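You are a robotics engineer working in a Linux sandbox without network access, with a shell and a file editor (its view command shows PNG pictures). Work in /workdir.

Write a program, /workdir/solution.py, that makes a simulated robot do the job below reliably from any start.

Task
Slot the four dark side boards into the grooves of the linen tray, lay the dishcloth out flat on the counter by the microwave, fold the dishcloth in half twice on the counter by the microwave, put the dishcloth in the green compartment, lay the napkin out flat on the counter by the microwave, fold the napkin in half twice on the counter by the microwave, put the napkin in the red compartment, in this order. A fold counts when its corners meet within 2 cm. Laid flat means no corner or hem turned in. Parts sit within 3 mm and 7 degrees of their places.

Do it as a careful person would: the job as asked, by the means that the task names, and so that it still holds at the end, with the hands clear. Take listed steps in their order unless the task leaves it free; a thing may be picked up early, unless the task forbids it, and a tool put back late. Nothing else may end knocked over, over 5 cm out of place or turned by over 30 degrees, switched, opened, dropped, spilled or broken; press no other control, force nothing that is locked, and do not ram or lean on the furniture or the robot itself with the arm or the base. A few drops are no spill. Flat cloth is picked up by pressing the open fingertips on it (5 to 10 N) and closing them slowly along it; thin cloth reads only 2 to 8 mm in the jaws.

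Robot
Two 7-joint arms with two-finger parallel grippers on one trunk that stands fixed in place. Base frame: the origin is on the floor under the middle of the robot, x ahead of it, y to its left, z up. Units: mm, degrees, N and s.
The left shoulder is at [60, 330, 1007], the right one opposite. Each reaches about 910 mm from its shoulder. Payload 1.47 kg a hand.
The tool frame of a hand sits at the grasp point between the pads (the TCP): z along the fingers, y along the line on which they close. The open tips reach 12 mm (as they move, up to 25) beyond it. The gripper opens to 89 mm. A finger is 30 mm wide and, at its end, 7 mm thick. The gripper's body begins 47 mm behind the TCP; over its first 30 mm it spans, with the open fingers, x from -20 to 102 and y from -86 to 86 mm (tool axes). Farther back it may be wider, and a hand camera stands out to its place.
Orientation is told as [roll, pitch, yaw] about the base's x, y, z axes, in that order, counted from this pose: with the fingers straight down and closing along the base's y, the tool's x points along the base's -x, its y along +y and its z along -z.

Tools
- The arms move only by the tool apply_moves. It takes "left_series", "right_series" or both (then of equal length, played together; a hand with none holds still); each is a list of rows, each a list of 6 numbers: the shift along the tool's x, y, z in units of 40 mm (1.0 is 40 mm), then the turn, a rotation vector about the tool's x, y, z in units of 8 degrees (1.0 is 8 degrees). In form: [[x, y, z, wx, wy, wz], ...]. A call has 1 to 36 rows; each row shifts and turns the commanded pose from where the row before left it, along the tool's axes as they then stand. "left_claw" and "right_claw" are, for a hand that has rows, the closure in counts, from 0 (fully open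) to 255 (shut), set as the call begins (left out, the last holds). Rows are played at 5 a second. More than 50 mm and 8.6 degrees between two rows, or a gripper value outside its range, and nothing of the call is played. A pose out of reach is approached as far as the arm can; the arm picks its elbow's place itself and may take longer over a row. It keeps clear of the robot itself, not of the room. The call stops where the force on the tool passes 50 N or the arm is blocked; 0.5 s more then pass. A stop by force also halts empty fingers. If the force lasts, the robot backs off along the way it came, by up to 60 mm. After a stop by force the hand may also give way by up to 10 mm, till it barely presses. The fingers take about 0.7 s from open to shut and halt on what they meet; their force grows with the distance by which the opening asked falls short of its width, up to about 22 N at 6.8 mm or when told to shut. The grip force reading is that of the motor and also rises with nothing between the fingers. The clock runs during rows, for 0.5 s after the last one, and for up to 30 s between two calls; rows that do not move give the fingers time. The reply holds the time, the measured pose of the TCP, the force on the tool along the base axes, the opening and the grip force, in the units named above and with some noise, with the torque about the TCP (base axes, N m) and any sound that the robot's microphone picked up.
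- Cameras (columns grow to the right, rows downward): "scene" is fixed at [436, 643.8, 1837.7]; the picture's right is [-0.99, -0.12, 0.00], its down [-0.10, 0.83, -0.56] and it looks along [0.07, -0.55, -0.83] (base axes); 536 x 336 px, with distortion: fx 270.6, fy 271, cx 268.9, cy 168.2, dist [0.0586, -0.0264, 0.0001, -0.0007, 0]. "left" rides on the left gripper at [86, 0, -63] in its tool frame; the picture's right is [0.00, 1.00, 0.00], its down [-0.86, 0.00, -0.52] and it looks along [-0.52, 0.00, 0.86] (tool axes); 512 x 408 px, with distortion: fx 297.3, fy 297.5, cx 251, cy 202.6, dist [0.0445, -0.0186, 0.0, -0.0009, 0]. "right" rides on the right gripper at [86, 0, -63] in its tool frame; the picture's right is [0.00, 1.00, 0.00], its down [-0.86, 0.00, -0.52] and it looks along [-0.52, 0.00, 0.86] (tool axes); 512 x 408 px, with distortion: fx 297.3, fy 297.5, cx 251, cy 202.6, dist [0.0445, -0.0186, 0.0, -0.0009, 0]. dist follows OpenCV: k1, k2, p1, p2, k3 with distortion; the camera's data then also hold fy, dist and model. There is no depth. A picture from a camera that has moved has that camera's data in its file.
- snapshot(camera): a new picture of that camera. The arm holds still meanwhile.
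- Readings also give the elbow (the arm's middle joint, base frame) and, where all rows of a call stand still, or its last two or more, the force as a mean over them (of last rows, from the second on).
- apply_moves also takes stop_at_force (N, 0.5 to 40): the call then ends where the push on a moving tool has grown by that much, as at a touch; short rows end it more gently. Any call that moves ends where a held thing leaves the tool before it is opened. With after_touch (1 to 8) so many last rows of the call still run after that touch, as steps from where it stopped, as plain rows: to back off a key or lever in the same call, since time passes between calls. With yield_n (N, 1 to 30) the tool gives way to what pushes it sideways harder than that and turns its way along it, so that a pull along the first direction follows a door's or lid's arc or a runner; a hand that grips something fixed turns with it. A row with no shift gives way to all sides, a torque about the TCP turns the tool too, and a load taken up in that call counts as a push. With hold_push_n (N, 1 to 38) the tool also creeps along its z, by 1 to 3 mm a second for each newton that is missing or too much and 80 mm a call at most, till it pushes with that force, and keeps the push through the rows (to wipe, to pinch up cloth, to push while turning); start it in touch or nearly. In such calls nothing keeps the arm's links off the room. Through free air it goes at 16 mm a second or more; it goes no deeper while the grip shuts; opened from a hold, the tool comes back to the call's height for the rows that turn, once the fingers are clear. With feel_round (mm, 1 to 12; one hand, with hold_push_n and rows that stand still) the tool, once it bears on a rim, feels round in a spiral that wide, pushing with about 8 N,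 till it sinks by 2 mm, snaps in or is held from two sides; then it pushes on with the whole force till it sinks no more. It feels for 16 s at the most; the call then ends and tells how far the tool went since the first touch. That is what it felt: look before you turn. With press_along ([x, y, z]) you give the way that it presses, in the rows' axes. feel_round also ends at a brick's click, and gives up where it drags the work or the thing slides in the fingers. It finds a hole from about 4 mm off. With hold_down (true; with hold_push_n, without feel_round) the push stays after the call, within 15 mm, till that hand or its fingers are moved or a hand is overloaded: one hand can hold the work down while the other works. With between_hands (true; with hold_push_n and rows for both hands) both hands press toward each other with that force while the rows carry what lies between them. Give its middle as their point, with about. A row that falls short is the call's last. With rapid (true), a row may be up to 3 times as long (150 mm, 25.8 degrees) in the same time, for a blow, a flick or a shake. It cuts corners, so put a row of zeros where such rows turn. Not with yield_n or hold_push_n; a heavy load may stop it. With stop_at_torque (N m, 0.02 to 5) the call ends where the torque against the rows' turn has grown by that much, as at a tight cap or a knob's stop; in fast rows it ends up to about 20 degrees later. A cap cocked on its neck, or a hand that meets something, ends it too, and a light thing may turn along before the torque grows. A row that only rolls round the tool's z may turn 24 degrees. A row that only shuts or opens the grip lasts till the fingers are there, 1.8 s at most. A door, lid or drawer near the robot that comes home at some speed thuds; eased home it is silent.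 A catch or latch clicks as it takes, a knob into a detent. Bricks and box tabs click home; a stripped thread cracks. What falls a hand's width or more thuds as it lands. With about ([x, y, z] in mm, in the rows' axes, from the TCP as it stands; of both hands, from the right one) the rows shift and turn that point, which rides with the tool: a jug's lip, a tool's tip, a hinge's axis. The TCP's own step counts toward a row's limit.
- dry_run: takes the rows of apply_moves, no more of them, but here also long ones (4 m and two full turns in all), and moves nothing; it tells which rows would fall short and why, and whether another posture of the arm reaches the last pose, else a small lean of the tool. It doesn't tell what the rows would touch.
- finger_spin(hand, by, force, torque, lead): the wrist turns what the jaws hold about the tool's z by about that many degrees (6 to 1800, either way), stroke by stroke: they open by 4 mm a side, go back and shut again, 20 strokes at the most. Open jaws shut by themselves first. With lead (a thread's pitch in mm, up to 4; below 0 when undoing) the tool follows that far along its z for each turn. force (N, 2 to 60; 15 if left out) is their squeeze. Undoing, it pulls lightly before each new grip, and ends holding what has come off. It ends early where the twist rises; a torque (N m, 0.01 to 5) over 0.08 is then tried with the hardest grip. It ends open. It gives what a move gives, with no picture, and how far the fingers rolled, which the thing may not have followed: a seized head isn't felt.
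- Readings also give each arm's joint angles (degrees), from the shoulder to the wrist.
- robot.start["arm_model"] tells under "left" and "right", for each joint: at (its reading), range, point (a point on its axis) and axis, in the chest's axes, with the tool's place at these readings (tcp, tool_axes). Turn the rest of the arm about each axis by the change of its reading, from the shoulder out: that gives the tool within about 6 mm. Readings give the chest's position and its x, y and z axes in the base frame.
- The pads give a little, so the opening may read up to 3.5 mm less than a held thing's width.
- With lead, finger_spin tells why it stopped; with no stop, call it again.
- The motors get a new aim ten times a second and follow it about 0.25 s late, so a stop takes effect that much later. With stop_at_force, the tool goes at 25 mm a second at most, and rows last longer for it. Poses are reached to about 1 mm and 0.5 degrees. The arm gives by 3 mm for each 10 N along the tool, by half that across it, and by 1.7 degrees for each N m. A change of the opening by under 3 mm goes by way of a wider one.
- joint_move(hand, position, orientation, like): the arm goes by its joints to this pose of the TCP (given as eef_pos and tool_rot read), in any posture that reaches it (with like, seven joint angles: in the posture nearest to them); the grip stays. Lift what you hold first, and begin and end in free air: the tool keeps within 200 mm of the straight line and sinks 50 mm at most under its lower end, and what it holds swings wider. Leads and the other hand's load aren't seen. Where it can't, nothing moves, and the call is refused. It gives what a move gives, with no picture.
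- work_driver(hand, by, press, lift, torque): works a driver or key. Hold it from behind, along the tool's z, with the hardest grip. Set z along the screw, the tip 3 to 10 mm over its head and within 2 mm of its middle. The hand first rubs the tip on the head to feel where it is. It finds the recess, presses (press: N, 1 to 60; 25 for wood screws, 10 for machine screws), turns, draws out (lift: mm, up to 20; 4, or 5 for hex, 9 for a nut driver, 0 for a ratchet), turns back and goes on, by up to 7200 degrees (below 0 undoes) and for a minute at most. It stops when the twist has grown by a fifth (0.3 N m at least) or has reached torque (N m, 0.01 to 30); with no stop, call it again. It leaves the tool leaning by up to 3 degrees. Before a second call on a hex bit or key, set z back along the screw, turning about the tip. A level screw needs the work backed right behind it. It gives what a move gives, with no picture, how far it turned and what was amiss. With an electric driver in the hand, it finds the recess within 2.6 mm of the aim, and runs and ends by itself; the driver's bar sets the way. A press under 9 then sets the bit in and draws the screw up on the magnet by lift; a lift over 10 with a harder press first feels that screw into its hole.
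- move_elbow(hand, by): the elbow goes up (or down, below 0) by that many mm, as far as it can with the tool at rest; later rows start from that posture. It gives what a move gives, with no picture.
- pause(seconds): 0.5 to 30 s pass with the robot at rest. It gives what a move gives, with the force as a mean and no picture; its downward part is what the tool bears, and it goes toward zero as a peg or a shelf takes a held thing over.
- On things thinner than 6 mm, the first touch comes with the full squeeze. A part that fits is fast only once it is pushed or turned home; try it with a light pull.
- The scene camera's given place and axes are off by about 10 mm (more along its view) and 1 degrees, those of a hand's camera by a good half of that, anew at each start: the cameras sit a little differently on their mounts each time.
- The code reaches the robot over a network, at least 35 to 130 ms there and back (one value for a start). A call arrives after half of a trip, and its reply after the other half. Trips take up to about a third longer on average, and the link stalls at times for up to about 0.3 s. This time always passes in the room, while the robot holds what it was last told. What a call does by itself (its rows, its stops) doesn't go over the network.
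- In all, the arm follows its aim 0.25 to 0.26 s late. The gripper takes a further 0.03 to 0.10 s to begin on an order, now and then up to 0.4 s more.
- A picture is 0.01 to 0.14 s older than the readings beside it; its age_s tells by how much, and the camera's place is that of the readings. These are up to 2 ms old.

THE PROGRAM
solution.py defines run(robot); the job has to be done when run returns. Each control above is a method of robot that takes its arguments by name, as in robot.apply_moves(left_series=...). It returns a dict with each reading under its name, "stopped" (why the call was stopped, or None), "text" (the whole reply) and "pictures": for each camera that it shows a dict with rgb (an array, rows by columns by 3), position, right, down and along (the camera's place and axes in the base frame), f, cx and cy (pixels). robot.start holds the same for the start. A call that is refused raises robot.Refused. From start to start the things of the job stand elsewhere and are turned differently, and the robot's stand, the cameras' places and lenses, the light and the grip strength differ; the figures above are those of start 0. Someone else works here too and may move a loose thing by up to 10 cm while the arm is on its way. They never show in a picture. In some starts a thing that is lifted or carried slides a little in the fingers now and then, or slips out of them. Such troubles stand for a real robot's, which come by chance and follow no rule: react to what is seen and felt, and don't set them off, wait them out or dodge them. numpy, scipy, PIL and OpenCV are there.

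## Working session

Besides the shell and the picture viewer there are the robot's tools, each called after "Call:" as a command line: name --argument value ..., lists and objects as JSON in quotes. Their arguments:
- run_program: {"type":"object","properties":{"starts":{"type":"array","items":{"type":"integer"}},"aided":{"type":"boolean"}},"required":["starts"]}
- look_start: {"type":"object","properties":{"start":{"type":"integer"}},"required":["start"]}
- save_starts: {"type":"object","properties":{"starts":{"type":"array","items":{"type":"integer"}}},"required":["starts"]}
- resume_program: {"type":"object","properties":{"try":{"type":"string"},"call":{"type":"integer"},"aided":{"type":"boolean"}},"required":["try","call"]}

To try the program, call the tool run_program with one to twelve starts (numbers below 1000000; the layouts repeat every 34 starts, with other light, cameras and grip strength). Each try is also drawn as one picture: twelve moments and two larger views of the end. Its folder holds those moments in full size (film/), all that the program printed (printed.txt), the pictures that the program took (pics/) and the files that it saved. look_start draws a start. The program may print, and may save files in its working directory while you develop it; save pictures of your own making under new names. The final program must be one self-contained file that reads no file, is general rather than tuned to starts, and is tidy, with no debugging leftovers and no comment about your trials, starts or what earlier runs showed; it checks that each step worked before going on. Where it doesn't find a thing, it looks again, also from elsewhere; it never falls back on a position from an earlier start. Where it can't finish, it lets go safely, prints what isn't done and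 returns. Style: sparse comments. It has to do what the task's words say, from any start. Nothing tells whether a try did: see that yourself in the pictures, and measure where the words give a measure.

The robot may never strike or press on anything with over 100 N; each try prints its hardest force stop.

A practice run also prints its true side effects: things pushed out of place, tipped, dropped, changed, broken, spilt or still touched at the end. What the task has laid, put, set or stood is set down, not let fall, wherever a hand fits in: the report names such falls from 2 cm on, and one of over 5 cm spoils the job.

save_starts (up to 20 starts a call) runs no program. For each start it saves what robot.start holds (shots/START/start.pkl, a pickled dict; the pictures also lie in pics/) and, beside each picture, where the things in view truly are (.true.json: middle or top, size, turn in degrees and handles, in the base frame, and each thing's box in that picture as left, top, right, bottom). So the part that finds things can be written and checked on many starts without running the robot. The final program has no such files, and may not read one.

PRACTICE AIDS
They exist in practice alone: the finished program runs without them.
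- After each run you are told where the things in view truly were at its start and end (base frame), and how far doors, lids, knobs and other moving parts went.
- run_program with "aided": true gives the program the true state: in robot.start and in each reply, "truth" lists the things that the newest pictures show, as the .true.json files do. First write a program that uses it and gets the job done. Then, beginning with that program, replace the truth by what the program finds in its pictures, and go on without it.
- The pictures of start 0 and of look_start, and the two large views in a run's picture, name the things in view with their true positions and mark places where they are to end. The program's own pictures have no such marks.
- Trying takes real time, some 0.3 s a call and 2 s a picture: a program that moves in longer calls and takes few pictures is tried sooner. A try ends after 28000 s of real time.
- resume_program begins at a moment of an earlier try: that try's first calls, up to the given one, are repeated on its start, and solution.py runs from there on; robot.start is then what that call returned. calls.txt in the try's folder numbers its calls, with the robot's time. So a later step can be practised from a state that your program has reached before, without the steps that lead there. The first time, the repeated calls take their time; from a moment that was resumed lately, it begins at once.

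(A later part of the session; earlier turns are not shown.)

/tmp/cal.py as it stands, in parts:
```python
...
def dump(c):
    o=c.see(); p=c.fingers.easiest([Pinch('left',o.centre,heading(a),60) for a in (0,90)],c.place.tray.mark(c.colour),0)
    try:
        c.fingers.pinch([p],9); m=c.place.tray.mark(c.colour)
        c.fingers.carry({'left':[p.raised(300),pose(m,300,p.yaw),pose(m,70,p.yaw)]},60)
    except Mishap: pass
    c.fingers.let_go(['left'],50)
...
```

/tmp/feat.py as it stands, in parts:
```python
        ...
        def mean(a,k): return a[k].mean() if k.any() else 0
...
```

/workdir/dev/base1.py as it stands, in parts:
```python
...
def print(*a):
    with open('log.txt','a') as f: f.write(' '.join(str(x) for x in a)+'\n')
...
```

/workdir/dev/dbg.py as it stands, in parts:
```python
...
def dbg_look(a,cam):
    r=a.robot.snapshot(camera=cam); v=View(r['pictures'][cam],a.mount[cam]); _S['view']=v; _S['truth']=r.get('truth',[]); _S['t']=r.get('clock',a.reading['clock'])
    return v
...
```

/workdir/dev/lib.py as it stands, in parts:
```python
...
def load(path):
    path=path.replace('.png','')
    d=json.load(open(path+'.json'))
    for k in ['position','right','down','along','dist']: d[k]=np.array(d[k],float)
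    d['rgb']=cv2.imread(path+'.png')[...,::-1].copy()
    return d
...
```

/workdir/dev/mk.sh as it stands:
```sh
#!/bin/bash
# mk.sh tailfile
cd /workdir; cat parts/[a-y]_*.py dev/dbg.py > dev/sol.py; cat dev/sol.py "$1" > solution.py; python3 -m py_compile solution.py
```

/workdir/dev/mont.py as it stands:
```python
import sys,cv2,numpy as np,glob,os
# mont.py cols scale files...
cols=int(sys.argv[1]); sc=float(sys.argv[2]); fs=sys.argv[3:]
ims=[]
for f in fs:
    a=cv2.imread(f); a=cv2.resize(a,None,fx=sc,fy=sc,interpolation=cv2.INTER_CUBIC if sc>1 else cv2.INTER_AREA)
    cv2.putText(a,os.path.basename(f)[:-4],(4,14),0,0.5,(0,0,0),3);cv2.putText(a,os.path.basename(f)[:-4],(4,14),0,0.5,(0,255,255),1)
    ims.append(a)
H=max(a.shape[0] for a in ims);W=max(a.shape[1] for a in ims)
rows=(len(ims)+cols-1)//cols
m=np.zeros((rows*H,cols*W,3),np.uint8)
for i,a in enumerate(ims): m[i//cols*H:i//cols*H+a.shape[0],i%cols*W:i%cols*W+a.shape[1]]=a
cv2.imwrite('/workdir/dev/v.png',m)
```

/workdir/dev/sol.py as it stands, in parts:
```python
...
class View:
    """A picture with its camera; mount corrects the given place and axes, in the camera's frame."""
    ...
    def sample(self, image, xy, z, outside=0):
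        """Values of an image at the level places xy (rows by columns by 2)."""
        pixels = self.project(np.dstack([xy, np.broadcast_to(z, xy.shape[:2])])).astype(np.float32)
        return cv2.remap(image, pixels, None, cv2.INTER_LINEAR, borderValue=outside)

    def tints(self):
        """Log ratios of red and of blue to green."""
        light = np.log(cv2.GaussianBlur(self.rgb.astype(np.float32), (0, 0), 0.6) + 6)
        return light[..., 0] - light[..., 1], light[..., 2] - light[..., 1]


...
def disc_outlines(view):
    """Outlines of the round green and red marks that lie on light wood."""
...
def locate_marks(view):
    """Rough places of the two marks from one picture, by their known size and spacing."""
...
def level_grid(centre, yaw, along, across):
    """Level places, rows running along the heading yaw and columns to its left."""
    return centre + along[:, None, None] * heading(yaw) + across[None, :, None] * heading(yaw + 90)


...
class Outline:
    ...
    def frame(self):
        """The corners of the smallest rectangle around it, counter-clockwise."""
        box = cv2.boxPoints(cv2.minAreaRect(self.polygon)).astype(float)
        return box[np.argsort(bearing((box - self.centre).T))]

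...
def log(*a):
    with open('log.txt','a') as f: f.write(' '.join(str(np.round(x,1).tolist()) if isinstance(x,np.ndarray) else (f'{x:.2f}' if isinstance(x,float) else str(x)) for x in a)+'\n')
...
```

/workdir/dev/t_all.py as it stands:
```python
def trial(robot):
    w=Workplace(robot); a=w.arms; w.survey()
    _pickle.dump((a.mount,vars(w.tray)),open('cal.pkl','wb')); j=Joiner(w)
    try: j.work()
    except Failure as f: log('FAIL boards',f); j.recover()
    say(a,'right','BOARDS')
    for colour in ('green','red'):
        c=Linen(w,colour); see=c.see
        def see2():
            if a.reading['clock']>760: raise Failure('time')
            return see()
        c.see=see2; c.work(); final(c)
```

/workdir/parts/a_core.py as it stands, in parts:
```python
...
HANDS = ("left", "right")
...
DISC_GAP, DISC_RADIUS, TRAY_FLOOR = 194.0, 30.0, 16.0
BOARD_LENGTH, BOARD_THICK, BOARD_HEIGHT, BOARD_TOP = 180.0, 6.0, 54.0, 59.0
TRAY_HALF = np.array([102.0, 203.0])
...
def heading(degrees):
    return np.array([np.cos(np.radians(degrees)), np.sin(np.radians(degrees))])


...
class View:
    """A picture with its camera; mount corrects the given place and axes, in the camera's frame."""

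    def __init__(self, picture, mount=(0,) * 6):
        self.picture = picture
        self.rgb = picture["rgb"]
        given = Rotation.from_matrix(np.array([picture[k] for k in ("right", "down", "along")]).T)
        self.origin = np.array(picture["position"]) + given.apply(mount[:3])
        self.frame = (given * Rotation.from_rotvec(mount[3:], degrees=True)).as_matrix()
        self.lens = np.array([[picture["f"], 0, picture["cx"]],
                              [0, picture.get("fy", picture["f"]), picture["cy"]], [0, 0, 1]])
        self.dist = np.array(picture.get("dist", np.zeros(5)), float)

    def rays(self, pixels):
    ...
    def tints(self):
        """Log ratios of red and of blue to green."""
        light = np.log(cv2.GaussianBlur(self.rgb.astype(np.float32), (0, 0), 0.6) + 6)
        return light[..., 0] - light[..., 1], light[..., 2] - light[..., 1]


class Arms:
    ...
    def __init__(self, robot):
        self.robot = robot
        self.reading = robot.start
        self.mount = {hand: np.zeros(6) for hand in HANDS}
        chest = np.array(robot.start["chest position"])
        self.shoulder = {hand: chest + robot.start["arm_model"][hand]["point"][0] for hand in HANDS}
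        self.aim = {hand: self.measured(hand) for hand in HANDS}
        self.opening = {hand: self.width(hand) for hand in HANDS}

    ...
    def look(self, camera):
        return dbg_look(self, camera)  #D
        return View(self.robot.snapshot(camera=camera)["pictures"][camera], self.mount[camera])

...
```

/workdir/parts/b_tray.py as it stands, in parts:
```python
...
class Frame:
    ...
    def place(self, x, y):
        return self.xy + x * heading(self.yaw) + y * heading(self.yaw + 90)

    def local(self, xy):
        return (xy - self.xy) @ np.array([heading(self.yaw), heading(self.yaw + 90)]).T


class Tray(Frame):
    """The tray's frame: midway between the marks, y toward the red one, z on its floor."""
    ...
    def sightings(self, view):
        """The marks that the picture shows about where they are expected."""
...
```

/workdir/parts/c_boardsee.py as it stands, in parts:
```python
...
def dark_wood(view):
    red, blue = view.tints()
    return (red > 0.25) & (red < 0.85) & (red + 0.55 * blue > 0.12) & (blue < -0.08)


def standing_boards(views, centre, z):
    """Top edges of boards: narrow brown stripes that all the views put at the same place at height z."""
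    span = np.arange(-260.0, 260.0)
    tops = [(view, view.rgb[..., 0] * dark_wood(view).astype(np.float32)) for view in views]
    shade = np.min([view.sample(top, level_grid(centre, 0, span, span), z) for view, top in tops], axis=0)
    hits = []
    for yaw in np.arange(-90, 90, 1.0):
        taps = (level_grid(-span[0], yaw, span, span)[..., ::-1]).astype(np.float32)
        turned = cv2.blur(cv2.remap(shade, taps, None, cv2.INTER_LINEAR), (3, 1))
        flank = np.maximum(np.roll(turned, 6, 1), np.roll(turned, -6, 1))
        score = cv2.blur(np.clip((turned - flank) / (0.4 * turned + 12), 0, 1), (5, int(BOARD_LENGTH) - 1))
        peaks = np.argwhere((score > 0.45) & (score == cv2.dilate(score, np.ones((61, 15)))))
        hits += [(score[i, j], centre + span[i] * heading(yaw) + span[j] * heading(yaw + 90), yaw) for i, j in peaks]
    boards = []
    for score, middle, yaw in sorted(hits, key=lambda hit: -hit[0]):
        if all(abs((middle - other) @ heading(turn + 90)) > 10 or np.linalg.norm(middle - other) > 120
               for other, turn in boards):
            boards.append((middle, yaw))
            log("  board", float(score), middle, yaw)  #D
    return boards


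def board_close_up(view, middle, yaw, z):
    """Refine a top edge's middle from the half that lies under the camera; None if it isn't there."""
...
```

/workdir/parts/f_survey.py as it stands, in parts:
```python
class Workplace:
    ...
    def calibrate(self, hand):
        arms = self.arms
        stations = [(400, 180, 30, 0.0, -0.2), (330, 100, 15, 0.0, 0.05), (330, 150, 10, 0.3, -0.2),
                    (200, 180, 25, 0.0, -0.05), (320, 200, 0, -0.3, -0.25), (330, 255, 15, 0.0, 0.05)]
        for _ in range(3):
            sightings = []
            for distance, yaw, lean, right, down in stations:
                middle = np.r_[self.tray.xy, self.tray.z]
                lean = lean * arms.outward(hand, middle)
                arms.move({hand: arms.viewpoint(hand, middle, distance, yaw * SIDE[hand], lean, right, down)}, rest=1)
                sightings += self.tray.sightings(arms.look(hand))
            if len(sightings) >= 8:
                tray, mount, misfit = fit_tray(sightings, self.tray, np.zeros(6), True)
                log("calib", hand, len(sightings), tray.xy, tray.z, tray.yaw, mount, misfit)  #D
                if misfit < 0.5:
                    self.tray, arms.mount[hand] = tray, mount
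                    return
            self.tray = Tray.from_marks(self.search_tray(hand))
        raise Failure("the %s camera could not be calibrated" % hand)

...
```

View /workdir/dev/v.png

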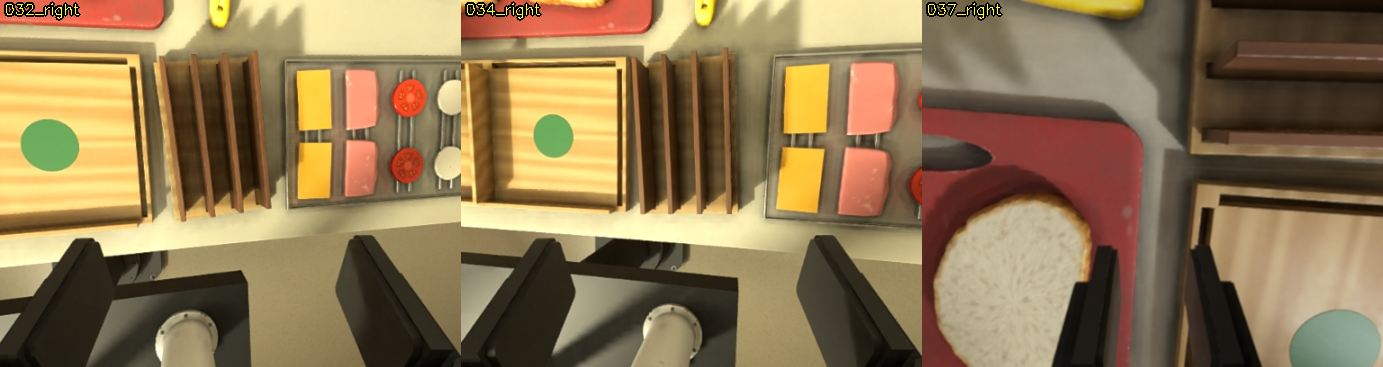

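Call:
save_starts --starts '[200,201,202,203,204,205,206,207,208,209,210,211,212,213,214,215,216,217,218,219]'

```text
shots/200: start.pkl, pics/000_scene.true.json, pics/000_right.true.json, pics/000_left.true.json
shots/201: start.pkl, pics/000_scene.true.json, pics/000_right.true.json, pics/000_left.true.json
shots/202: start.pkl, pics/000_scene.true.json, pics/000_right.true.json, pics/000_left.true.json
shots/203: start.pkl, pics/000_scene.true.json, pics/000_right.true.json, pics/000_left.true.json
shots/204: start.pkl, pics/000_scene.true.json, pics/000_right.true.json, pics/000_left.true.json
shots/205: start.pkl, pics/000_scene.true.json, pics/000_right.true.json, pics/000_left.true.json
shots/206: start.pkl, pics/000_scene.true.json, pics/000_right.true.json, pics/000_left.true.json
shots/207: start.pkl, pics/000_scene.true.json, pics/000_right.true.json, pics/000_left.true.json
shots/208: start.pkl, pics/000_scene.true.json, pics/000_right.true.json, pics/000_left.true.json
shots/209: start.pkl, pics/000_scene.true.json, pics/000_right.true.json, pics/000_left.true.json
shots/210: start.pkl, pics/000_scene.true.json, pics/000_right.true.json, pics/000_left.true.json
shots/211: start.pkl, pics/000_scene.true.json, pics/000_right.true.json, pics/000_left.true.json
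shots/212: start.pkl, pics/000_scene.true.json, pics/000_right.true.json, pics/000_left.true.json
shots/213: start.pkl, pics/000_scene.true.json, pics/000_right.true.json, pics/000_left.true.json
shots/214: start.pkl, pics/000_scene.true.json, pics/000_right.true.json, pics/000_left.true.json
shots/215: start.pkl, pics/000_scene.true.json, pics/000_right.true.json, pics/000_left.true.json
shots/216: start.pkl, pics/000_scene.true.json, pics/000_right.true.json, pics/000_left.true.json
shots/217: start.pkl, pics/000_scene.true.json, pics/000_right.true.json, pics/000_left.true.json
shots/218: start.pkl, pics/000_scene.true.json, pics/000_right.true.json, pics/000_left.true.json
shots/219: start.pkl, pics/000_scene.true.json, pics/000_right.true.json, pics/000_left.true.json
```

```bash
cd /workdir; cat parts/b_tray.py parts/e_counter.py; cat dev/lib.py | head -30; ls runs/064_start107/pics | head -12
```

```text
def sharp_edge(view, points, normals, reach):
    """Slide pixels along their normals to where the colour is halfway between its two sides."""
    offsets = np.linspace(-reach, reach, 21)
    taps = (points[:, None] + offsets[:, None] * normals[:, None]).astype(np.float32)
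    profile = cv2.remap(view.rgb.astype(np.float32), taps, None, cv2.INTER_LINEAR)
    inner, outer = profile[:, :2].mean(1, keepdims=True), profile[:, -2:].mean(1, keepdims=True)
    share = ((profile - inner) * (outer - inner)).sum(2) / (((outer - inner) ** 2).sum(2) + 1e-6)
    beyond = np.clip(2 * share - 0.5, 0, 1).sum(1)
    return points + normals * ((len(offsets) / 2 - beyond) * (offsets[1] - offsets[0]))[:, None]


def disc_outlines(view):
    """Outlines of the round green and red marks that lie on light wood."""
    red, blue = view.tints()
    wood = (red > 0.05) & (red < 0.55) & (blue < -0.18)
    found = {"green": [], "red": []}
    for colour, level in (("green", -0.12 - red), ("red", red - 0.66), ("red", red - 0.42)):
        fine = cv2.resize(level, None, fx=3, fy=3, interpolation=cv2.INTER_LINEAR) > 0
        for contour in cv2.findContours(fine.astype(np.uint8), cv2.RETR_LIST, cv2.CHAIN_APPROX_NONE)[0]:
            if len(contour) < 40:
                continue
            outline = (contour[:, 0] - 1) / 3.0
            centre, size, angle = cv2.fitEllipse(outline.astype(np.float32))
            if not min(size) > max(3, 0.3 * max(size)):
                continue
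            frame = np.array([heading(angle), heading(angle + 90)])
            roundness = np.abs(np.linalg.norm(2 * (outline - centre) @ frame.T / size, axis=1) - 1).max()
            spokes = heading(np.arange(0, 360, 10)).T * size / 2 @ frame
            ring = np.rint(centre + spokes * (1.05 + 7 / min(size))).astype(int)
            inside = (ring >= 0).all() and (ring < red.shape[::-1]).all()
            if roundness < 0.02 + 3 / min(size) and inside and wood[ring[:, 1], ring[:, 0]].mean() > 0.7:
                normals = spokes / np.linalg.norm(spokes, axis=1, keepdims=True)
                found[colour].append(sharp_edge(view, centre + spokes, normals, min(4, min(size) / 3)))
    return found


def locate_marks(view):
    """Rough places of the two marks from one picture, by their known size and spacing."""
    found = disc_outlines(view)
    for outlines in itertools.product(found["green"], found["red"]):
        rims = [view.on_level(outline, view.origin[2] - 1) - view.origin[:2] for outline in outlines]
        circles = [cv2.minEnclosingCircle((1000 * rim).astype(np.float32)) for rim in rims]
        centres = np.array([centre for centre, _ in circles]) / 1000
        drop = DISC_GAP / np.linalg.norm(centres[1] - centres[0])
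        if all(abs(radius / 1000 * drop / DISC_RADIUS - 1) < 0.25 for _, radius in circles):
            return view.origin + drop * np.c_[centres, [-1, -1]]
    return None


class Frame:
    """A level frame."""

    def __init__(self, x, y, z, yaw):
        self.xy, self.z, self.yaw = np.array([x, y]), z, yaw

    def place(self, x, y):
        return self.xy + x * heading(self.yaw) + y * heading(self.yaw + 90)

    def local(self, xy):
        return (xy - self.xy) @ np.array([heading(self.yaw), heading(self.yaw + 90)]).T


class Tray(Frame):
    """The tray's frame: midway between the marks, y toward the red one, z on its floor."""

    @classmethod
    def from_marks(cls, marks):
        return cls(*marks.mean(0), bearing(marks[1] - marks[0]) - 90)

    def mark(self, colour):
        return self.place(0, DISC_GAP / 2 * (1 if colour == "red" else -1))

    def sightings(self, view):
        """The marks that the picture shows about where they are expected."""
        seen = {}
        for colour, outlines in disc_outlines(view).items():
            for outline in outlines:
                rim = view.on_level(outline, self.z)
                radius = np.linalg.norm(rim - rim.mean(0), axis=1).mean()
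                if np.linalg.norm(rim.mean(0) - self.mark(colour)) < 120 and abs(radius - DISC_RADIUS) < 8:
                    seen[colour] = (view.picture, colour, outline)
        return list(seen.values())


def fit_tray(sightings, tray, mount, free_mount):
    """Fit the tray, and with free_mount the camera's mount and the tray's height, to the marks' outlines."""
    def unpack(v):
        return Tray(v[0], v[1], v[5] if free_mount else tray.z, v[2]), (v[6:] if free_mount else mount)

    def misfit(v):
        guess, seat = unpack(v)
        errors = [seat * [0.1, 0.1, 0.1, 1, 1, 1], [0.05 * (guess.yaw - tray.yaw)]]
        for picture, colour, outline in sightings:
            rim = View(picture, seat).on_level(outline, guess.z)
            errors.append(np.linalg.norm(rim - guess.mark(colour), axis=1) - v[3 + (colour == "red")])
        return np.concatenate(errors)

    first = [*tray.xy, tray.yaw, DISC_RADIUS, DISC_RADIUS] + ([tray.z, *mount] if free_mount else [])
    fit = least_squares(misfit, first)
    return (*unpack(fit.x), np.sqrt(np.mean(fit.fun[7:] ** 2)))


def counter_edge(view, z, origin, yaw, depths, stations):
    """A point and the inward bearing of the straight edge where the light counter begins, going toward yaw."""
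    light = np.log(view.rgb.astype(np.float32).mean(2) + 10)
    cloth = np.maximum(cloth_dye(view, "green"), cloth_dye(view, "red")) > 0
    light[cv2.dilate(cv2.erode(cloth.astype(np.uint8), disc(1)), disc(6)) > 0] = np.nan
    edges = []
    for turn in yaw + np.arange(-15.0, 15.1):
        strip = view.sample(light, level_grid(origin, turn, depths, stations), z, np.nan)
        step = np.nan_to_num(np.tanh(2 * (strip[4:] - strip[:-4]))).mean(1)
        edges.append((step.max(), origin + depths[step.argmax() + 2] * heading(turn), turn))
    strength, point, turn = max(edges, key=lambda edge: edge[0])
    log("  edge", float(strength), point, turn)  #D
    return (point, turn) if strength > 0.2 else None
import json,pickle,numpy as np,cv2
from scipy.spatial.transform import Rotation as Rot
def load(path):
    path=path.replace('.png','')
    d=json.load(open(path+'.json'))
    for k in ['position','right','down','along','dist']: d[k]=np.array(d[k],float)
    d['rgb']=cv2.imread(path+'.png')[...,::-1].copy()
    return d
def proj(p,X):
    R=np.array([p['right'],p['down'],p['along']])
    c=(np.asarray(X,float)-p['position'])@R.T
    z=np.maximum(c[...,2],1e-3)
    x=c[...,0]/z;y=c[...,1]/z;r=x*x+y*y
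    k1,k2,p1,p2,k3=p['dist']
    rr=np.minimum(r,2.0)
    g=1+k1*rr+k2*rr*rr+k3*rr**3
    u=x*g+2*p1*x*y+p2*(r+2*x*x);v=y*g+p1*(r+2*y*y)+2*p2*x*y
    o=np.stack([u*p['f']+p['cx'],v*p['fy']+p['cy']],-1)
    o[r>3]=-1e4
    return o
def ortho(p,z,x0,x1,y0,y1,res=1.0,grid=50):
    xs=np.arange(x0,x1,res);ys=np.arange(y0,y1,res)
    X,Y=np.meshgrid(xs,ys,indexing='ij')
    uv=proj(p,np.stack([X,Y,np.full_like(X,z)],-1)).astype(np.float32)
    o=cv2.remap(p['rgb'],uv[...,0],uv[...,1],cv2.INTER_CUBIC)
    if grid:
        for x in range(int(np.ceil(x0/grid))*grid,int(x1),grid):
            r=int((x-x0)/res);o[r,::6]=(0,0,255);cv2.putText(o,str(x),(0,r-2),0,0.35,(0,0,255),1)
        for y in range(int(np.ceil(y0/grid))*grid,int(y1),grid):
            c=int((y-y0)/res);o[::6,c]=(0,0,255);cv2.putText(o,str(y),(c+2,10),0,0.35,(0,0,255),1)
000_left.json
000_left.png
000_right.json
000_right.png
000_scene.json
000_scene.png
003_left.json
003_left.png
006_left.json
006_left.png
008_left.json
008_left.png
```

```bash
cd /workdir && cat > /tmp/col.py <<'E'
import sys,glob,json,re,ast,os,numpy as np,cv2,pickle
sys.path.insert(0,'/workdir/dev'); import sol as S; from lib import load
OFF={**{k:(50,50) for k in(3,7,8,12,20,23,25)},**{k:(-50,50) for k in(5,15,30)},14:(-50,-50),33:(0,100)}
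B={}
for d in glob.glob('/workdir/shots/*'):
    for f in glob.glob(d+'/pics/*.true.json'):
        t=json.load(open(f)); t=t if isinstance(t,list) else t.get('things',t)
        b=[x for x in t if x['name']=='side board']
        if len(b)==4: B[int(d.split('/')[-1])%34]=b
pickle.dump(B,open('/tmp/B.pkl','wb'))
print(len(B),B[0][0])
seen={}
for d in sorted(glob.glob('/workdir/runs/0*_start*')):
    n=int(d.split('start')[-1].split('_')[0]) if d.split('start')[-1].isdigit() else None
    if n is None or not os.path.exists(d+'/log.txt'): continue
    L=open(d+'/log.txt').read()
    if 'calib right' in L and ('  board' in L or 'FAIL boards' in L) and os.path.exists(d+'/pics/034_right.png'): seen[n]=d
print(len(seen),sorted(seen)); pickle.dump(seen,open('/tmp/seen.pkl','wb'))
E
python3 /tmp/col.py
```

```text
34 {'name': 'side board', 'centre': [509.0, -393.0, 942.0], 'size': [180.0, 6.0, 54.0], 'yaw': -4.0, 'tilt': 0, 'foot_top_z': [915.0, 969.0]}
31 [0, 1, 2, 3, 5, 9, 13, 14, 15, 20, 22, 33, 34, 35, 37, 39, 56, 67, 69, 71, 72, 73, 74, 77, 82, 84, 105, 107, 111, 122, 135]
```

```bash
cd /workdir && cat > dev/colour.py <<'E'
import sys,glob,json,re,ast,os,numpy as np,cv2,pickle
sys.path.insert(0,'/workdir/dev'); import sol as S; from lib import load
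OFF={**{k:(50,50) for k in(3,7,8,12,20,23,25)},**{k:(-50,50) for k in(5,15,30)},14:(-50,-50),33:(0,100)}
B=pickle.load(open('/tmp/B.pkl','rb'))
def cases():
    seen={}
    for d in sorted(glob.glob('/workdir/runs/0*_start*')):
        s=d.split('start')[-1]
        if not s.isdigit() or not os.path.exists(d+'/log.txt') or d[14:17]<'020': continue
        L=open(d+'/log.txt').read()
        m=re.search(r'calib right \d+ (\[.*?\]) (\S+) (\S+) (\[.*?\])',L)
        P=sorted(glob.glob(d+'/pics/*right.png'))
        if m and ('  board' in L or 'FAIL boards' in L) and len(P)>9 and L.count('calib right')==1:
            mt=np.array(ast.literal_eval(m.group(4))); seen[int(s)]=(d,mt,P)
    for n,(d,mt,P) in sorted(seen.items()):
        yield n,d,np.array(OFF.get(n%34,(0,0)))+[505.,-145],[S.View(load(p),mt) for p in P[:30]],B[n%34]
def med(v,g,z):
    r,b=v.tints(); return np.array([np.median(v.sample(x,g,z)) for x in(r,b,v.rgb[...,1].astype(np.float32))])
if __name__=='__main__':
  for n,d,T,V,bs in cases():
    v=V[7]; f=lambda a:'%5.2f %5.2f %3d'%tuple(a)
    top=np.median([med(v,S.level_grid(np.array(b['centre'][:2]),b['yaw'],np.arange(-80.,80),np.array([-.5,0,.5])),969) for b in bs],0)
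    fl=med(v,S.level_grid(T+[0,-150],0,np.arange(-70.,70),np.arange(-15.,15)),926)
    ct=med(v,S.level_grid(T+[-130,-250],0,np.arange(-8.,8),np.arange(-150.,150)),910)
    gm=med(v,S.level_grid(T+[-3,-97],0,np.arange(-12.,12),np.arange(-12.,12)),926)
    rb=med(v,S.level_grid(T+[138,-150],0,np.arange(-4.,4),np.arange(-30.,30)),920)
    r,b=v.tints(); 
    print('%3d top'%n,f(top),'| floor',f(fl),'| counter',f(ct),'| gmark',f(gm),'| redboard',f(rb),'| all %.2f %.2f'%(np.median(r),np.median(b)),'| m %.2f'%(top[0]+.55*top[1]))
E
python3 dev/colour.py
```

```text
  0 top  0.39 -0.36  76 | floor  0.23 -0.42 175 | counter  0.08 -0.15 199 | gmark -0.42 -0.44 142 | redboard  0.82 -0.12  83 | all 0.14 -0.20 | m 0.19
  1 top  0.37 -0.36  77 | floor  0.21 -0.43 181 | counter  0.06 -0.16 198 | gmark -0.44 -0.44 148 | redboard  0.80 -0.12  86 | all 0.12 -0.21 | m 0.17
  2 top  0.39 -0.39  74 | floor  0.24 -0.45 175 | counter  0.09 -0.18 191 | gmark -0.41 -0.46 143 | redboard  0.81 -0.15  85 | all 0.15 -0.23 | m 0.18
  3 top  0.37 -0.35  88 | floor  0.22 -0.41 199 | counter  0.07 -0.15 211 | gmark -0.44 -0.43 163 | redboard  0.81 -0.12  91 | all 0.13 -0.20 | m 0.18
  5 top  0.37 -0.36  78 | floor  0.22 -0.44 171 | counter  0.07 -0.17 193 | gmark -0.44 -0.46 135 | redboard  0.80 -0.13  82 | all 0.13 -0.22 | m 0.17
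  7 top  0.36 -0.30  79 | floor  0.23 -0.37 193 | counter  0.07 -0.10 211 | gmark -0.43 -0.38 156 | redboard  0.80 -0.06  94 | all 0.13 -0.15 | m 0.19
  9 top  0.34 -0.34  78 | floor  0.19 -0.42 174 | counter  0.03 -0.14 194 | gmark -0.48 -0.43 140 | redboard  0.77 -0.11  82 | all 0.09 -0.19 | m 0.15
 14 top  0.36 -0.33  74 | floor  0.22 -0.40 177 | counter  0.08 -0.14 165 | gmark -0.44 -0.42 143 | redboard  0.81 -0.10  87 | all 0.13 -0.19 | m 0.18
 15 top  0.39 -0.38  82 | floor  0.23 -0.45 184 | counter  0.08 -0.18 210 | gmark -0.43 -0.46 146 | redboard  0.80 -0.14  89 | all 0.14 -0.22 | m 0.18
 22 top  0.39 -0.36  87 | floor  0.19 -0.42 208 | counter  0.08 -0.16 230 | gmark -0.40 -0.43 171 | redboard  0.81 -0.12 100 | all 0.14 -0.20 | m 0.20
 26 top  0.41 -0.36  84 | floor  0.24 -0.42 192 | counter  0.10 -0.16 210 | gmark -0.40 -0.43 156 | redboard  0.82 -0.12  91 | all 0.16 -0.20 | m 0.21
 33 top  0.37 -0.36  76 | floor  0.23 -0.45 161 | counter  0.07 -0.17 189 | gmark -0.45 -0.48 110 | redboard  0.83 -0.14  69 | all 0.13 -0.22 | m 0.17
 34 top  0.38 -0.33  73 | floor  0.23 -0.40 168 | counter  0.08 -0.13 183 | gmark -0.43 -0.41 138 | redboard  0.81 -0.10  79 | all 0.14 -0.18 | m 0.20
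 35 top  0.40 -0.36  66 | floor  0.25 -0.43 158 | counter  0.10 -0.17 167 | gmark -0.41 -0.45 130 | redboard  0.83 -0.13  76 | all 0.16 -0.22 | m 0.20
 37 top  0.36 -0.33  77 | floor  0.21 -0.40 177 | counter  0.06 -0.14 185 | gmark -0.45 -0.42 143 | redboard  0.79 -0.10  84 | all 0.12 -0.19 | m 0.17
 39 top  0.37 -0.35  82 | floor  0.22 -0.42 184 | counter  0.07 -0.16 209 | gmark -0.43 -0.45 148 | redboard  0.81 -0.13  90 | all 0.14 -0.21 | m 0.18
 48 top  0.34 -0.33  82 | floor  0.18 -0.39 188 | counter  0.04 -0.14 181 | gmark -0.46 -0.41 154 | redboard  0.76 -0.10  89 | all 0.09 -0.18 | m 0.16
 56 top  0.44 -0.41  80 | floor  0.27 -0.47 190 | counter  0.13 -0.20 202 | gmark -0.37 -0.49 156 | redboard  0.86 -0.17  91 | all 0.19 -0.25 | m 0.22
 67 top  0.37 -0.37  84 | floor  0.22 -0.44 185 | counter  0.06 -0.17 205 | gmark -0.44 -0.47 131 | redboard  0.80 -0.14  83 | all 0.13 -0.22 | m 0.17
 69 top  0.40 -0.39  64 | floor  0.24 -0.46 150 | counter  0.09 -0.18 169 | gmark -0.42 -0.47 121 | redboard  0.83 -0.15  68 | all 0.15 -0.24 | m 0.18
 71 top  0.38 -0.35  82 | floor  0.22 -0.41 188 | counter  0.07 -0.15 200 | gmark -0.42 -0.43 153 | redboard  0.79 -0.11  88 | all 0.13 -0.20 | m 0.18
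 72 top  0.38 -0.36  75 | floor  0.25 -0.46 168 | counter  0.09 -0.18 181 | gmark -0.43 -0.47 137 | redboard  0.82 -0.14  80 | all 0.15 -0.23 | m 0.18
 73 top  0.36 -0.36  79 | floor  0.22 -0.43 173 | counter  0.07 -0.17 196 | gmark -0.45 -0.46 135 | redboard  0.78 -0.13  83 | all 0.12 -0.21 | m 0.17
 74 top  0.41 -0.35  87 | floor  0.23 -0.42 199 | counter  0.10 -0.16 213 | gmark -0.39 -0.43 164 | redboard  0.83 -0.13  95 | all 0.16 -0.21 | m 0.21
 76 top  0.32 -0.32  81 | floor  0.18 -0.40 184 | counter  0.02 -0.13 197 | gmark -0.49 -0.41 148 | redboard  0.77 -0.09  86 | all 0.08 -0.17 | m 0.14
 77 top  0.36 -0.34  81 | floor  0.21 -0.40 192 | counter  0.06 -0.14 209 | gmark -0.44 -0.42 158 | redboard  0.79 -0.11  89 | all 0.12 -0.20 | m 0.18
 82 top  0.41 -0.37  77 | floor  0.24 -0.42 176 | counter  0.11 -0.17 154 | gmark -0.40 -0.44 143 | redboard  0.83 -0.12  85 | all 0.16 -0.21 | m 0.21
 84 top  0.42 -0.41  83 | floor  0.26 -0.50 194 | counter  0.13 -0.22 214 | gmark -0.36 -0.51 160 | redboard  0.88 -0.19  91 | all 0.20 -0.27 | m 0.20
 89 top  0.45 -0.41  84 | floor  0.28 -0.48 189 | counter  0.14 -0.21 212 | gmark -0.35 -0.49 153 | redboard  0.88 -0.18  91 | all 0.21 -0.26 | m 0.23
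 98 top  0.36 -0.40  70 | floor  0.22 -0.48 170 | counter  0.07 -0.20 187 | gmark -0.44 -0.49 136 | redboard  0.80 -0.17  81 | all 0.13 -0.25 | m 0.15
101 top  0.40 -0.39  85 | floor  0.24 -0.46 194 | counter  0.09 -0.19 213 | gmark -0.41 -0.48 159 | redboard  0.82 -0.16  93 | all 0.15 -0.24 | m 0.18
102 top  0.37 -0.34  80 | floor  0.21 -0.41 183 | counter  0.06 -0.14 203 | gmark -0.44 -0.42 149 | redboard  0.80 -0.11  86 | all 0.12 -0.19 | m 0.18
105 top  0.38 -0.37  85 | floor  0.24 -0.46 195 | counter  0.08 -0.18 207 | gmark -0.42 -0.47 160 | redboard  0.81 -0.15  92 | all 0.15 -0.23 | m 0.18
107 top  0.37 -0.50  98 | floor  0.17 -0.56 214 | counter  0.05 -0.29 231 | gmark -0.44 -0.59 173 | redboard  0.77 -0.26 110 | all 0.12 -0.35 | m 0.09
111 top  0.35 -0.33  76 | floor  0.21 -0.42 171 | counter  0.05 -0.15 193 | gmark -0.45 -0.43 141 | redboard  0.79 -0.11  79 | all 0.11 -0.20 | m 0.16
114 top  0.39 -0.36  77 | floor  0.24 -0.43 180 | counter  0.09 -0.17 183 | gmark -0.42 -0.44 148 | redboard  0.82 -0.13  82 | all 0.15 -0.22 | m 0.19
116 top  0.37 -0.36  78 | floor  0.21 -0.43 184 | counter  0.07 -0.17 154 | gmark -0.45 -0.44 151 | redboard  0.79 -0.12  92 | all 0.12 -0.21 | m 0.17
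118 top  0.35 -0.36  80 | floor  0.19 -0.42 187 | counter  0.04 -0.15 203 | gmark -0.46 -0.43 154 | redboard  0.76 -0.12  90 | all 0.10 -0.20 | m 0.15
122 top  0.38 -0.37  78 | floor  0.22 -0.43 176 | counter  0.08 -0.17 197 | gmark -0.42 -0.45 140 | redboard  0.80 -0.13  80 | all 0.14 -0.22 | m 0.18
123 top  0.36 -0.34  92 | floor  0.21 -0.41 202 | counter  0.05 -0.15 229 | gmark -0.42 -0.42 164 | redboard  0.78 -0.12 101 | all 0.12 -0.20 | m 0.17
129 top  0.34 -0.32  90 | floor  0.20 -0.39 207 | counter  0.06 -0.13 228 | gmark -0.45 -0.41 168 | redboard  0.79 -0.09  99 | all 0.11 -0.18 | m 0.16
132 top  0.40 -0.37  78 | floor  0.25 -0.44 176 | counter  0.10 -0.17 189 | gmark -0.42 -0.46 140 | redboard  0.82 -0.14  91 | all 0.15 -0.22 | m 0.19
135 top  0.34 -0.31  66 | floor  0.19 -0.37 149 | counter  0.03 -0.10 173 | gmark -0.48 -0.40 106 | redboard  0.78 -0.07  63 | all 0.09 -0.16 | m 0.17
```

```bash
cd /workdir && cat dev/ed.py; grep -n "mount" dev/cal.sh dev/res.sh; cat dev/cal.sh dev/res.sh; cat > /tmp/lm.py <<'E'
import sys,glob,pickle,numpy as np
sys.path.insert(0,'/workdir/dev'); import sol as S; from colour import OFF
for n in range(200,220):
    st=pickle.load(open(f'/workdir/shots/{n}/start.pkl','rb')); T=np.array(OFF.get(n%34,(0,0)))+[505.,-145]; o=[]
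    for cam in('scene','left','right'):
        v=S.View(st['pictures'][cam]); m=S.locate_marks(v); g=S.disc_outlines(v)['green']; r,b=v.tints()
        t=''
        if g: x,y=g[0].mean(0).astype(int); t='(%.2f %.2f %d)'%(r[y,x],b[y,x],v.rgb[y,x,1])
        o.append(('-' if m is None else str(int(np.linalg.norm(m.mean(0)[:2]-T))))+t)
    print(n,*o)
E
python3 /tmp/lm.py
```

```text
def sub(f,a,b):
    f='/workdir/'+f; s=open(f).read(); assert a in s,(f,a); open(f,'w').write(s.replace(a,b,1))
def between(f,a,b,new):
    f='/workdir/'+f; s=open(f).read(); i=s.index(a); j=s.index(b,i+1) if b else len(s); open(f,'w').write(s[:i]+new+s[j:])
dev/cal.sh:11:    w.arms.mount={h:np.array(v) for h,v in m.items()}; w.tray=Tray(*T); w.counter=w.tray.z-16
dev/cal.sh:12:    w.arms.move({h:w.rest_pose(h) for h in HANDS}); _pickle.dump((w.arms.mount,vars(w.tray)),open('cal.pkl','wb'))
dev/res.sh:7:    w=Workplace(robot); w.arms.mount={h:np.array(v) for h,v in %r.items()}; w.tray=Tray(%f,%f,%f,%f); w.counter=w.tray.z-16
dev/res.sh:8:    _pickle.dump((w.arms.mount,vars(w.tray)),open('cal.pkl','wb'))
#!/bin/bash
# cal.sh tail : build with all known calibrations inlined
cd /workdir; python3 - > /tmp/cal.py <<'Q'
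import pickle
F={2:338.2,7:302.4,15:425.0,22:319.2,26:355.4,34:358.6,35:316.3,37:331.3,39:352.8,48:319.9,56:320.1,67:327.8}; D={}
for s,f in F.items():
    m,T=pickle.load(open('runs/049_start%d/cal.pkl'%s,'rb')); D[f]=(s,{h:v.round(3).tolist() for h,v in m.items()},[float(x) for x in (*T['xy'],T['z'],T['yaw'])])
print('_CAL=%r'%D)
print('''def quick(robot):
    w=Workplace(robot); s,m,T=_CAL[round(robot.start['pictures']['scene']['f'],1)]
    w.arms.mount={h:np.array(v) for h,v in m.items()}; w.tray=Tray(*T); w.counter=w.tray.z-16
    w.arms.move({h:w.rest_pose(h) for h in HANDS}); _pickle.dump((w.arms.mount,vars(w.tray)),open('cal.pkl','wb'))
    return w,s
class Enough(Exception): pass
def dump(c):
    o=c.see(); p=c.fingers.easiest([Pinch('left',o.centre,heading(a),60) for a in (0,90)],c.place.tray.mark(c.colour),0)
    try:
        c.fingers.pinch([p],9); m=c.place.tray.mark(c.colour)
        c.fingers.carry({'left':[p.raised(300),pose(m,300,p.yaw),pose(m,70,p.yaw)]},60)
    except Mishap: pass
    c.fingers.let_go(['left'],50)
def limited(c,limit,slack=75):
    a=c.arms; n=[0]; oo=c.open_out; see=c.see
    def open_out(o):
        if n[0] or a.reading['clock']>limit: raise Enough
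        oo(o)
    def see2():
        n[0]=max(n[0],c.folds)
        if a.reading['clock']>limit+slack: raise Failure('time')
        return see()
    c.open_out=open_out; c.see=see2
    try: c.work(); final(c); return True
    except Enough: log('NOTE enough')
''')
Q
cat /tmp/cal.py "$1" > /tmp/tail.py; dev/mk.sh /tmp/tail.py
#!/bin/bash
# res.sh tail rundir : build with the calibration of that run inlined
cd /workdir; python3 - "$2" > /tmp/cal.py <<'P'
import pickle,sys
m,T=pickle.load(open('runs/'+sys.argv[1]+'/cal.pkl','rb'))
print('''def resumed(robot):
    w=Workplace(robot); w.arms.mount={h:np.array(v) for h,v in %r.items()}; w.tray=Tray(%f,%f,%f,%f); w.counter=w.tray.z-16
    _pickle.dump((w.arms.mount,vars(w.tray)),open('cal.pkl','wb'))
    w.table=Frame(*w.tray.place(-145,415),w.counter,w.tray.yaw); w.left_edge=230
    return w
_Arms=Arms
class Arms(_Arms):
    def __init__(s,robot):
        robot.start.setdefault('pictures',{})
        for h in HANDS: robot.start['pictures'][h]=robot.snapshot(camera=h)['pictures'][h]
        robot.start.setdefault('arm_model',{h:{'point':[[60,330*SIDE[h],0]]} for h in HANDS})
        _Arms.__init__(s,robot)
'''%({h:v.tolist() for h,v in m.items()},*T['xy'],T['z'],T['yaw']))
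P
cat /tmp/cal.py "$1" > /tmp/tail.py; dev/mk.sh /tmp/tail.py
200 20(-0.43 -0.54 123) - 1(-0.58 -0.46 138)
201 11(-0.44 -0.49 139) - 12(-0.52 -0.50 130)
202 18(-0.28 -0.35 156) - 4(-0.48 -0.52 134)
203 15(-0.48 -0.42 141) - 7(-0.58 -0.49 117)
204 18(-0.51 -0.53 132) 9(-0.50 -0.51 128) -
205 15(-0.40 -0.43 188) - 5(-0.51 -0.53 113)
206 13(-0.53 -0.52 119) - 6(-0.51 -0.50 123)
207 10(-0.56 -0.48 93) - 5(-0.51 -0.48 128)
208 11(-0.46 -0.45 139) - 1(-0.57 -0.48 129)
209 20(-0.33 -0.33 148) - 1(-0.55 -0.48 129)
210 27(-0.50 -0.51 118) - 4(-0.50 -0.47 146)
211 7(-0.37 -0.35 153) - 7(-0.45 -0.53 234)
212 38(-0.46 -0.55 134) - 6(-0.48 -0.54 158)
213 21(-0.55 -0.52 130) 2(-0.47 -0.50 143) 7(-0.51 -0.48 151)
214 7(-0.36 -0.40 181) - 9(-0.49 -0.53 134)
215 14(-0.36 -0.39 147) - 6(-0.55 -0.52 145)
216 4(-0.33 -0.34 150) - 5(-0.54 -0.49 131)
217 9(-0.52 -0.52 133) - 5(-0.49 -0.52 129)
218 8(-0.52 -0.54 125) - 7(-0.47 -0.53 126)
219 7(-0.34 -0.31 161) - 3(-0.57 -0.46 128)
```

```bash
cd /workdir && cat > /tmp/c2.py <<'E'
import sys; sys.path.insert(0,'/workdir/dev'); from colour import *
o=[]
for n,d,T,V,bs in cases():
    v=V[7]
    top=np.median([med(v,S.level_grid(np.array(b['centre'][:2]),b['yaw'],np.arange(-80.,80),np.array([-.5,0,.5])),969) for b in bs],0)
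    gm=np.median([med(v,S.level_grid(T+[-3,-97],0,np.arange(-12.,12),np.arange(-12.,12)),926) for v in V[1:7]],0)
    o.append(np.r_[gm,top-gm])
o=np.array(o); print(np.median(o,0).round(3),o.min(0).round(3),o.max(0).round(3),sep='\n')
E
python3 /tmp/c2.py; python3 dev/mont.py 3 0.8 shots/211/pics/000_scene.png shots/211/pics/000_left.png shots/211/pics/000_right.png
```

```text
[ -0.503  -0.501 135.993   0.88    0.139 -54.296]
[ -0.559  -0.638  97.7     0.861   0.124 -74.494]
[-4.23000e-01 -4.32000e-01  1.57539e+02  8.94000e-01  1.56000e-01
 -2.38930e+01]
```

View /workdir/dev/v.png

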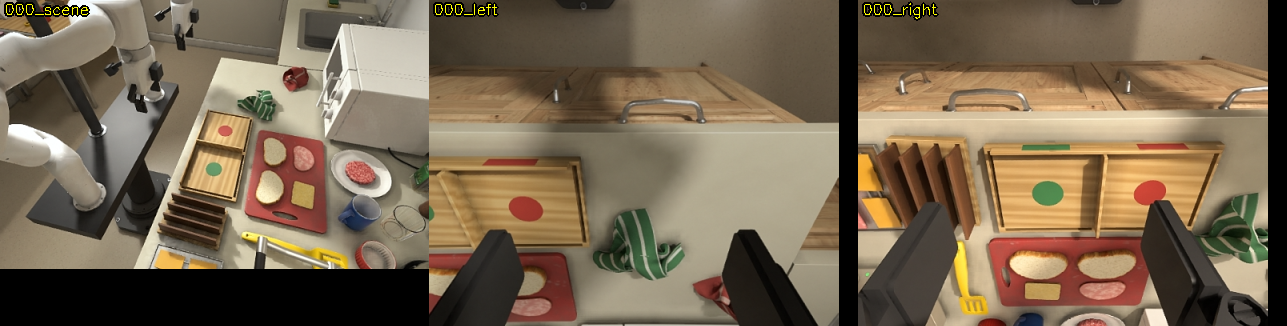

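```bash
cd /workdir && python3 - <<'E'
import sys; sys.path.insert(0,'dev'); from ed import *
f='parts/a_core.py'
sub(f,'''    """A picture with its camera; mount corrects the given place and axes, in the camera's frame."""

    def __init__(self, picture, mount=(0,) * 6):
        self.picture = picture
''','''    """A picture with its camera; mount corrects the given place and axes, in the camera's frame, and cast its colours."""

    def __init__(self, picture, mount=(0,) * 6, cast=(0, 0)):
        self.picture, self.cast = picture, cast
''')
sub(f,"return light[..., 0] - light[..., 1], light[..., 2] - light[..., 1]","return [light[..., channel] - light[..., 1] - cast for channel, cast in zip((0, 2), self.cast)]")
sub(f,"        chest = np.array","        self.cast = {hand: (0, 0) for hand in HANDS}\n        chest = np.array")
sub(f,'[camera], self.mount[camera])','[camera], self.mount[camera], self.cast[camera])')
sub(f,'BOARD_LENGTH, BOARD_THICK,','GREEN_DISC_TINTS = -0.5, -0.5\nBOARD_LENGTH, BOARD_THICK,')
sub('dev/dbg.py',"v=View(r['pictures'][cam],a.mount[cam])","v=View(r['pictures'][cam],a.mount[cam],a.cast[cam])")
f='parts/f_survey.py'
sub(f,'''                    self.tray, arms.mount[hand] = tray, mount
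''','''                    self.tray, arms.mount[hand], arms.cast[hand] = tray, mount, colour_cast(sightings)
                    log("  cast", *arms.cast[hand])  #D
''')
sub('parts/b_tray.py','''def fit_tray(''','''def colour_cast(sightings):
    """By how much the light and the camera shift the green mark's tints."""
    tints = []
    for picture, colour, outline in sightings:
        if colour == "green":
            columns, rows = ((outline + outline.mean(0)) / 2).astype(int).T
            tints.append([tint[rows, columns] for tint in View(picture).tints()])
    return (np.median(tints, axis=(0, 2)) - GREEN_DISC_TINTS).tolist()


def fit_tray(''')
f='parts/c_boardsee.py'
sub(f,"(red < 0.85) & (red + 0.55 * blue > 0.12)","(red < 0.72) & (red + 0.55 * blue > 0.11)")
sub(f,'''        if all(abs((middle - other) @ heading(turn + 90)) > 10 or np.linalg.norm(middle - other) > 120
               for other, turn in boards):''','''        apart = (abs((middle - other) @ heading(turn + 90)) > 10 or np.linalg.norm(middle - other) > 120 for other, turn in boards)
        if score > 0.75 * max(hit[0] for hit in hits) and all(apart):''')
E
dev/mk.sh dev/t_all.py; cat > /tmp/c3.py <<'E'
import sys; sys.path.insert(0,'/workdir/dev'); from colour import *
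from multiprocessing import Pool
S.log=lambda *a:0; cv2.setNumThreads(1)
def one(c):
    n,d,T,V,bs=c; tr=S.Tray(*(T-[3,0]),926,0); cast=S.colour_cast(sum([tr.sightings(v) for v in V[1:7]],[]))
    for v in V: v.cast=cast
    b=[x for x in S.standing_boards(V[7:9],tr.place(0,-290),969) if (np.abs(tr.local(x[0]))>S.TRAY_HALF+20).any()]
    e=[round(min(np.linalg.norm(m-x['centre'][:2]) for x in bs)) for m,y in b]; b.sort(key=lambda x:np.linalg.norm(x[0]-T))
    m=S.board_close_up(V[9],*b[0],969)
    return n,np.round(cast,2).tolist(),e,None if m is None else (m-bs[0]['centre'][:2]).round().tolist()
with Pool(8) as p:
    for r in p.map(one,list(cases())): print(*r,end=' | ')
E
time python3 /tmp/c3.py
```

```text
0 [0.0, 0.01] [1, 0, 1, 2] [-1.0, 0.0] | 1 [-0.01, 0.0] [1, 1, 1, 1] [1.0, 1.0] | 2 [0.01, -0.02] [2, 2, 1, 0] [-1.0, -0.0] | 3 [-0.01, 0.02] [2, 1, 1, 1] [1.0, -2.0] | 5 [-0.01, -0.01] [1, 1, 2, 1] [1.0, 0.0] | 7 [-0.0, 0.07] [2, 2, 3, 1] [1.0, 2.0] | 9 [-0.04, 0.03] [0, 1, 0, 1] [-1.0, 1.0] | 14 [-0.01, 0.03] [2, 1, 2, 1] [-1.0, 1.0] | 15 [-0.0, -0.02] [1, 1, 0, 0] [1.0, 0.0] | 22 [0.02, 0.01] [1, 2, 1, 1] [-1.0, -1.0] | 26 [0.02, 0.01] [2, 1, 1, 0] [-0.0, 0.0] | 33 [0.02, -0.01] [1, 1, 2, 1] [-0.0, 1.0] | 34 [-0.0, 0.03] [1, 1, 1, 2] [0.0, 2.0] | 35 [0.02, -0.01] [1, 1, 1, 1] [0.0, 2.0] | 37 [-0.02, 0.03] [0, 2, 1, 1] [-1.0, 0.0] | 39 [-0.0, -0.0] [2, 2, 1, 2] [1.0, 2.0] | 48 [-0.04, 0.03] [2, 2, 1, 1] [0.0, -0.0] | 56 [0.05, -0.04] [1, 1, 2, 1] [-0.0, -1.0] | 67 [0.01, -0.01] [2, 1, 1, 2] [-1.0, -0.0] | 69 [0.01, -0.02] [2, 2, 1, 2] [2.0, 0.0] | 71 [-0.01, 0.01] [2, 1, 1, 1] [0.0, -1.0] | 72 [0.01, -0.02] [1, 2, 1, 1] [-0.0, 1.0] | 73 [-0.01, -0.0] [1, 0, 1, 2] [-1.0, 0.0] | 74 [0.03, 0.0] [1, 2, 2, 2] [2.0, -0.0] | 76 [-0.06, 0.04] [2, 1, 1, 2] [1.0, 1.0] |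 77 [-0.02, 0.02] [2, 1, 1, 1] [-0.0, 1.0] | 82 [0.03, 0.01] [1, 0, 1, 0] [-1.0, 1.0] | 84 [0.06, -0.06] [1, 1, 1, 2] [1.0, 1.0] | 89 [0.08, -0.04] [1, 2, 1, 1] [-1.0, 1.0] | 98 [-0.01, -0.04] [2, 2, 2, 2] [1.0, 1.0] | 101 [0.02, -0.02] [2, 1, 1, 1] [-1.0, -2.0] | 102 [-0.02, 0.02] [2, 1, 2, 1] [0.0, -1.0] | 105 [0.01, -0.02] [2, 0, 2, 2] [0.0, 1.0] | 107 [-0.01, -0.14] [1, 0, 1, 0] [4.0, 0.0] | 111 [-0.03, 0.01] [1, 1, 1, 2] [1.0, 1.0] | 114 [0.01, 0.0] [1, 1, 0, 1] [-1.0, 0.0] | 116 [-0.03, 0.0] [1, 1, 1, 1] [-0.0, 0.0] | 118 [-0.04, 0.01] [1, 1, 0, 1] [-0.0, -1.0] | 122 [0.0, -0.01] [1, 2, 1, 2] [-1.0, -0.0] | 123 [-0.01, 0.02] [0, 1, 1, 1] [1.0, 1.0] | 129 [-0.02, 0.04] [2, 2, 1, 3] [-0.0, 2.0] | 132 [0.02, -0.01] [1, 1, 0, 1] [-0.0, -1.0] | 135 [-0.04, 0.04] [1, 1, 1, 1] [9.0, -1.0] | 
real	1m6.840s
user	1m59.732s
sys	0m2.617s
```

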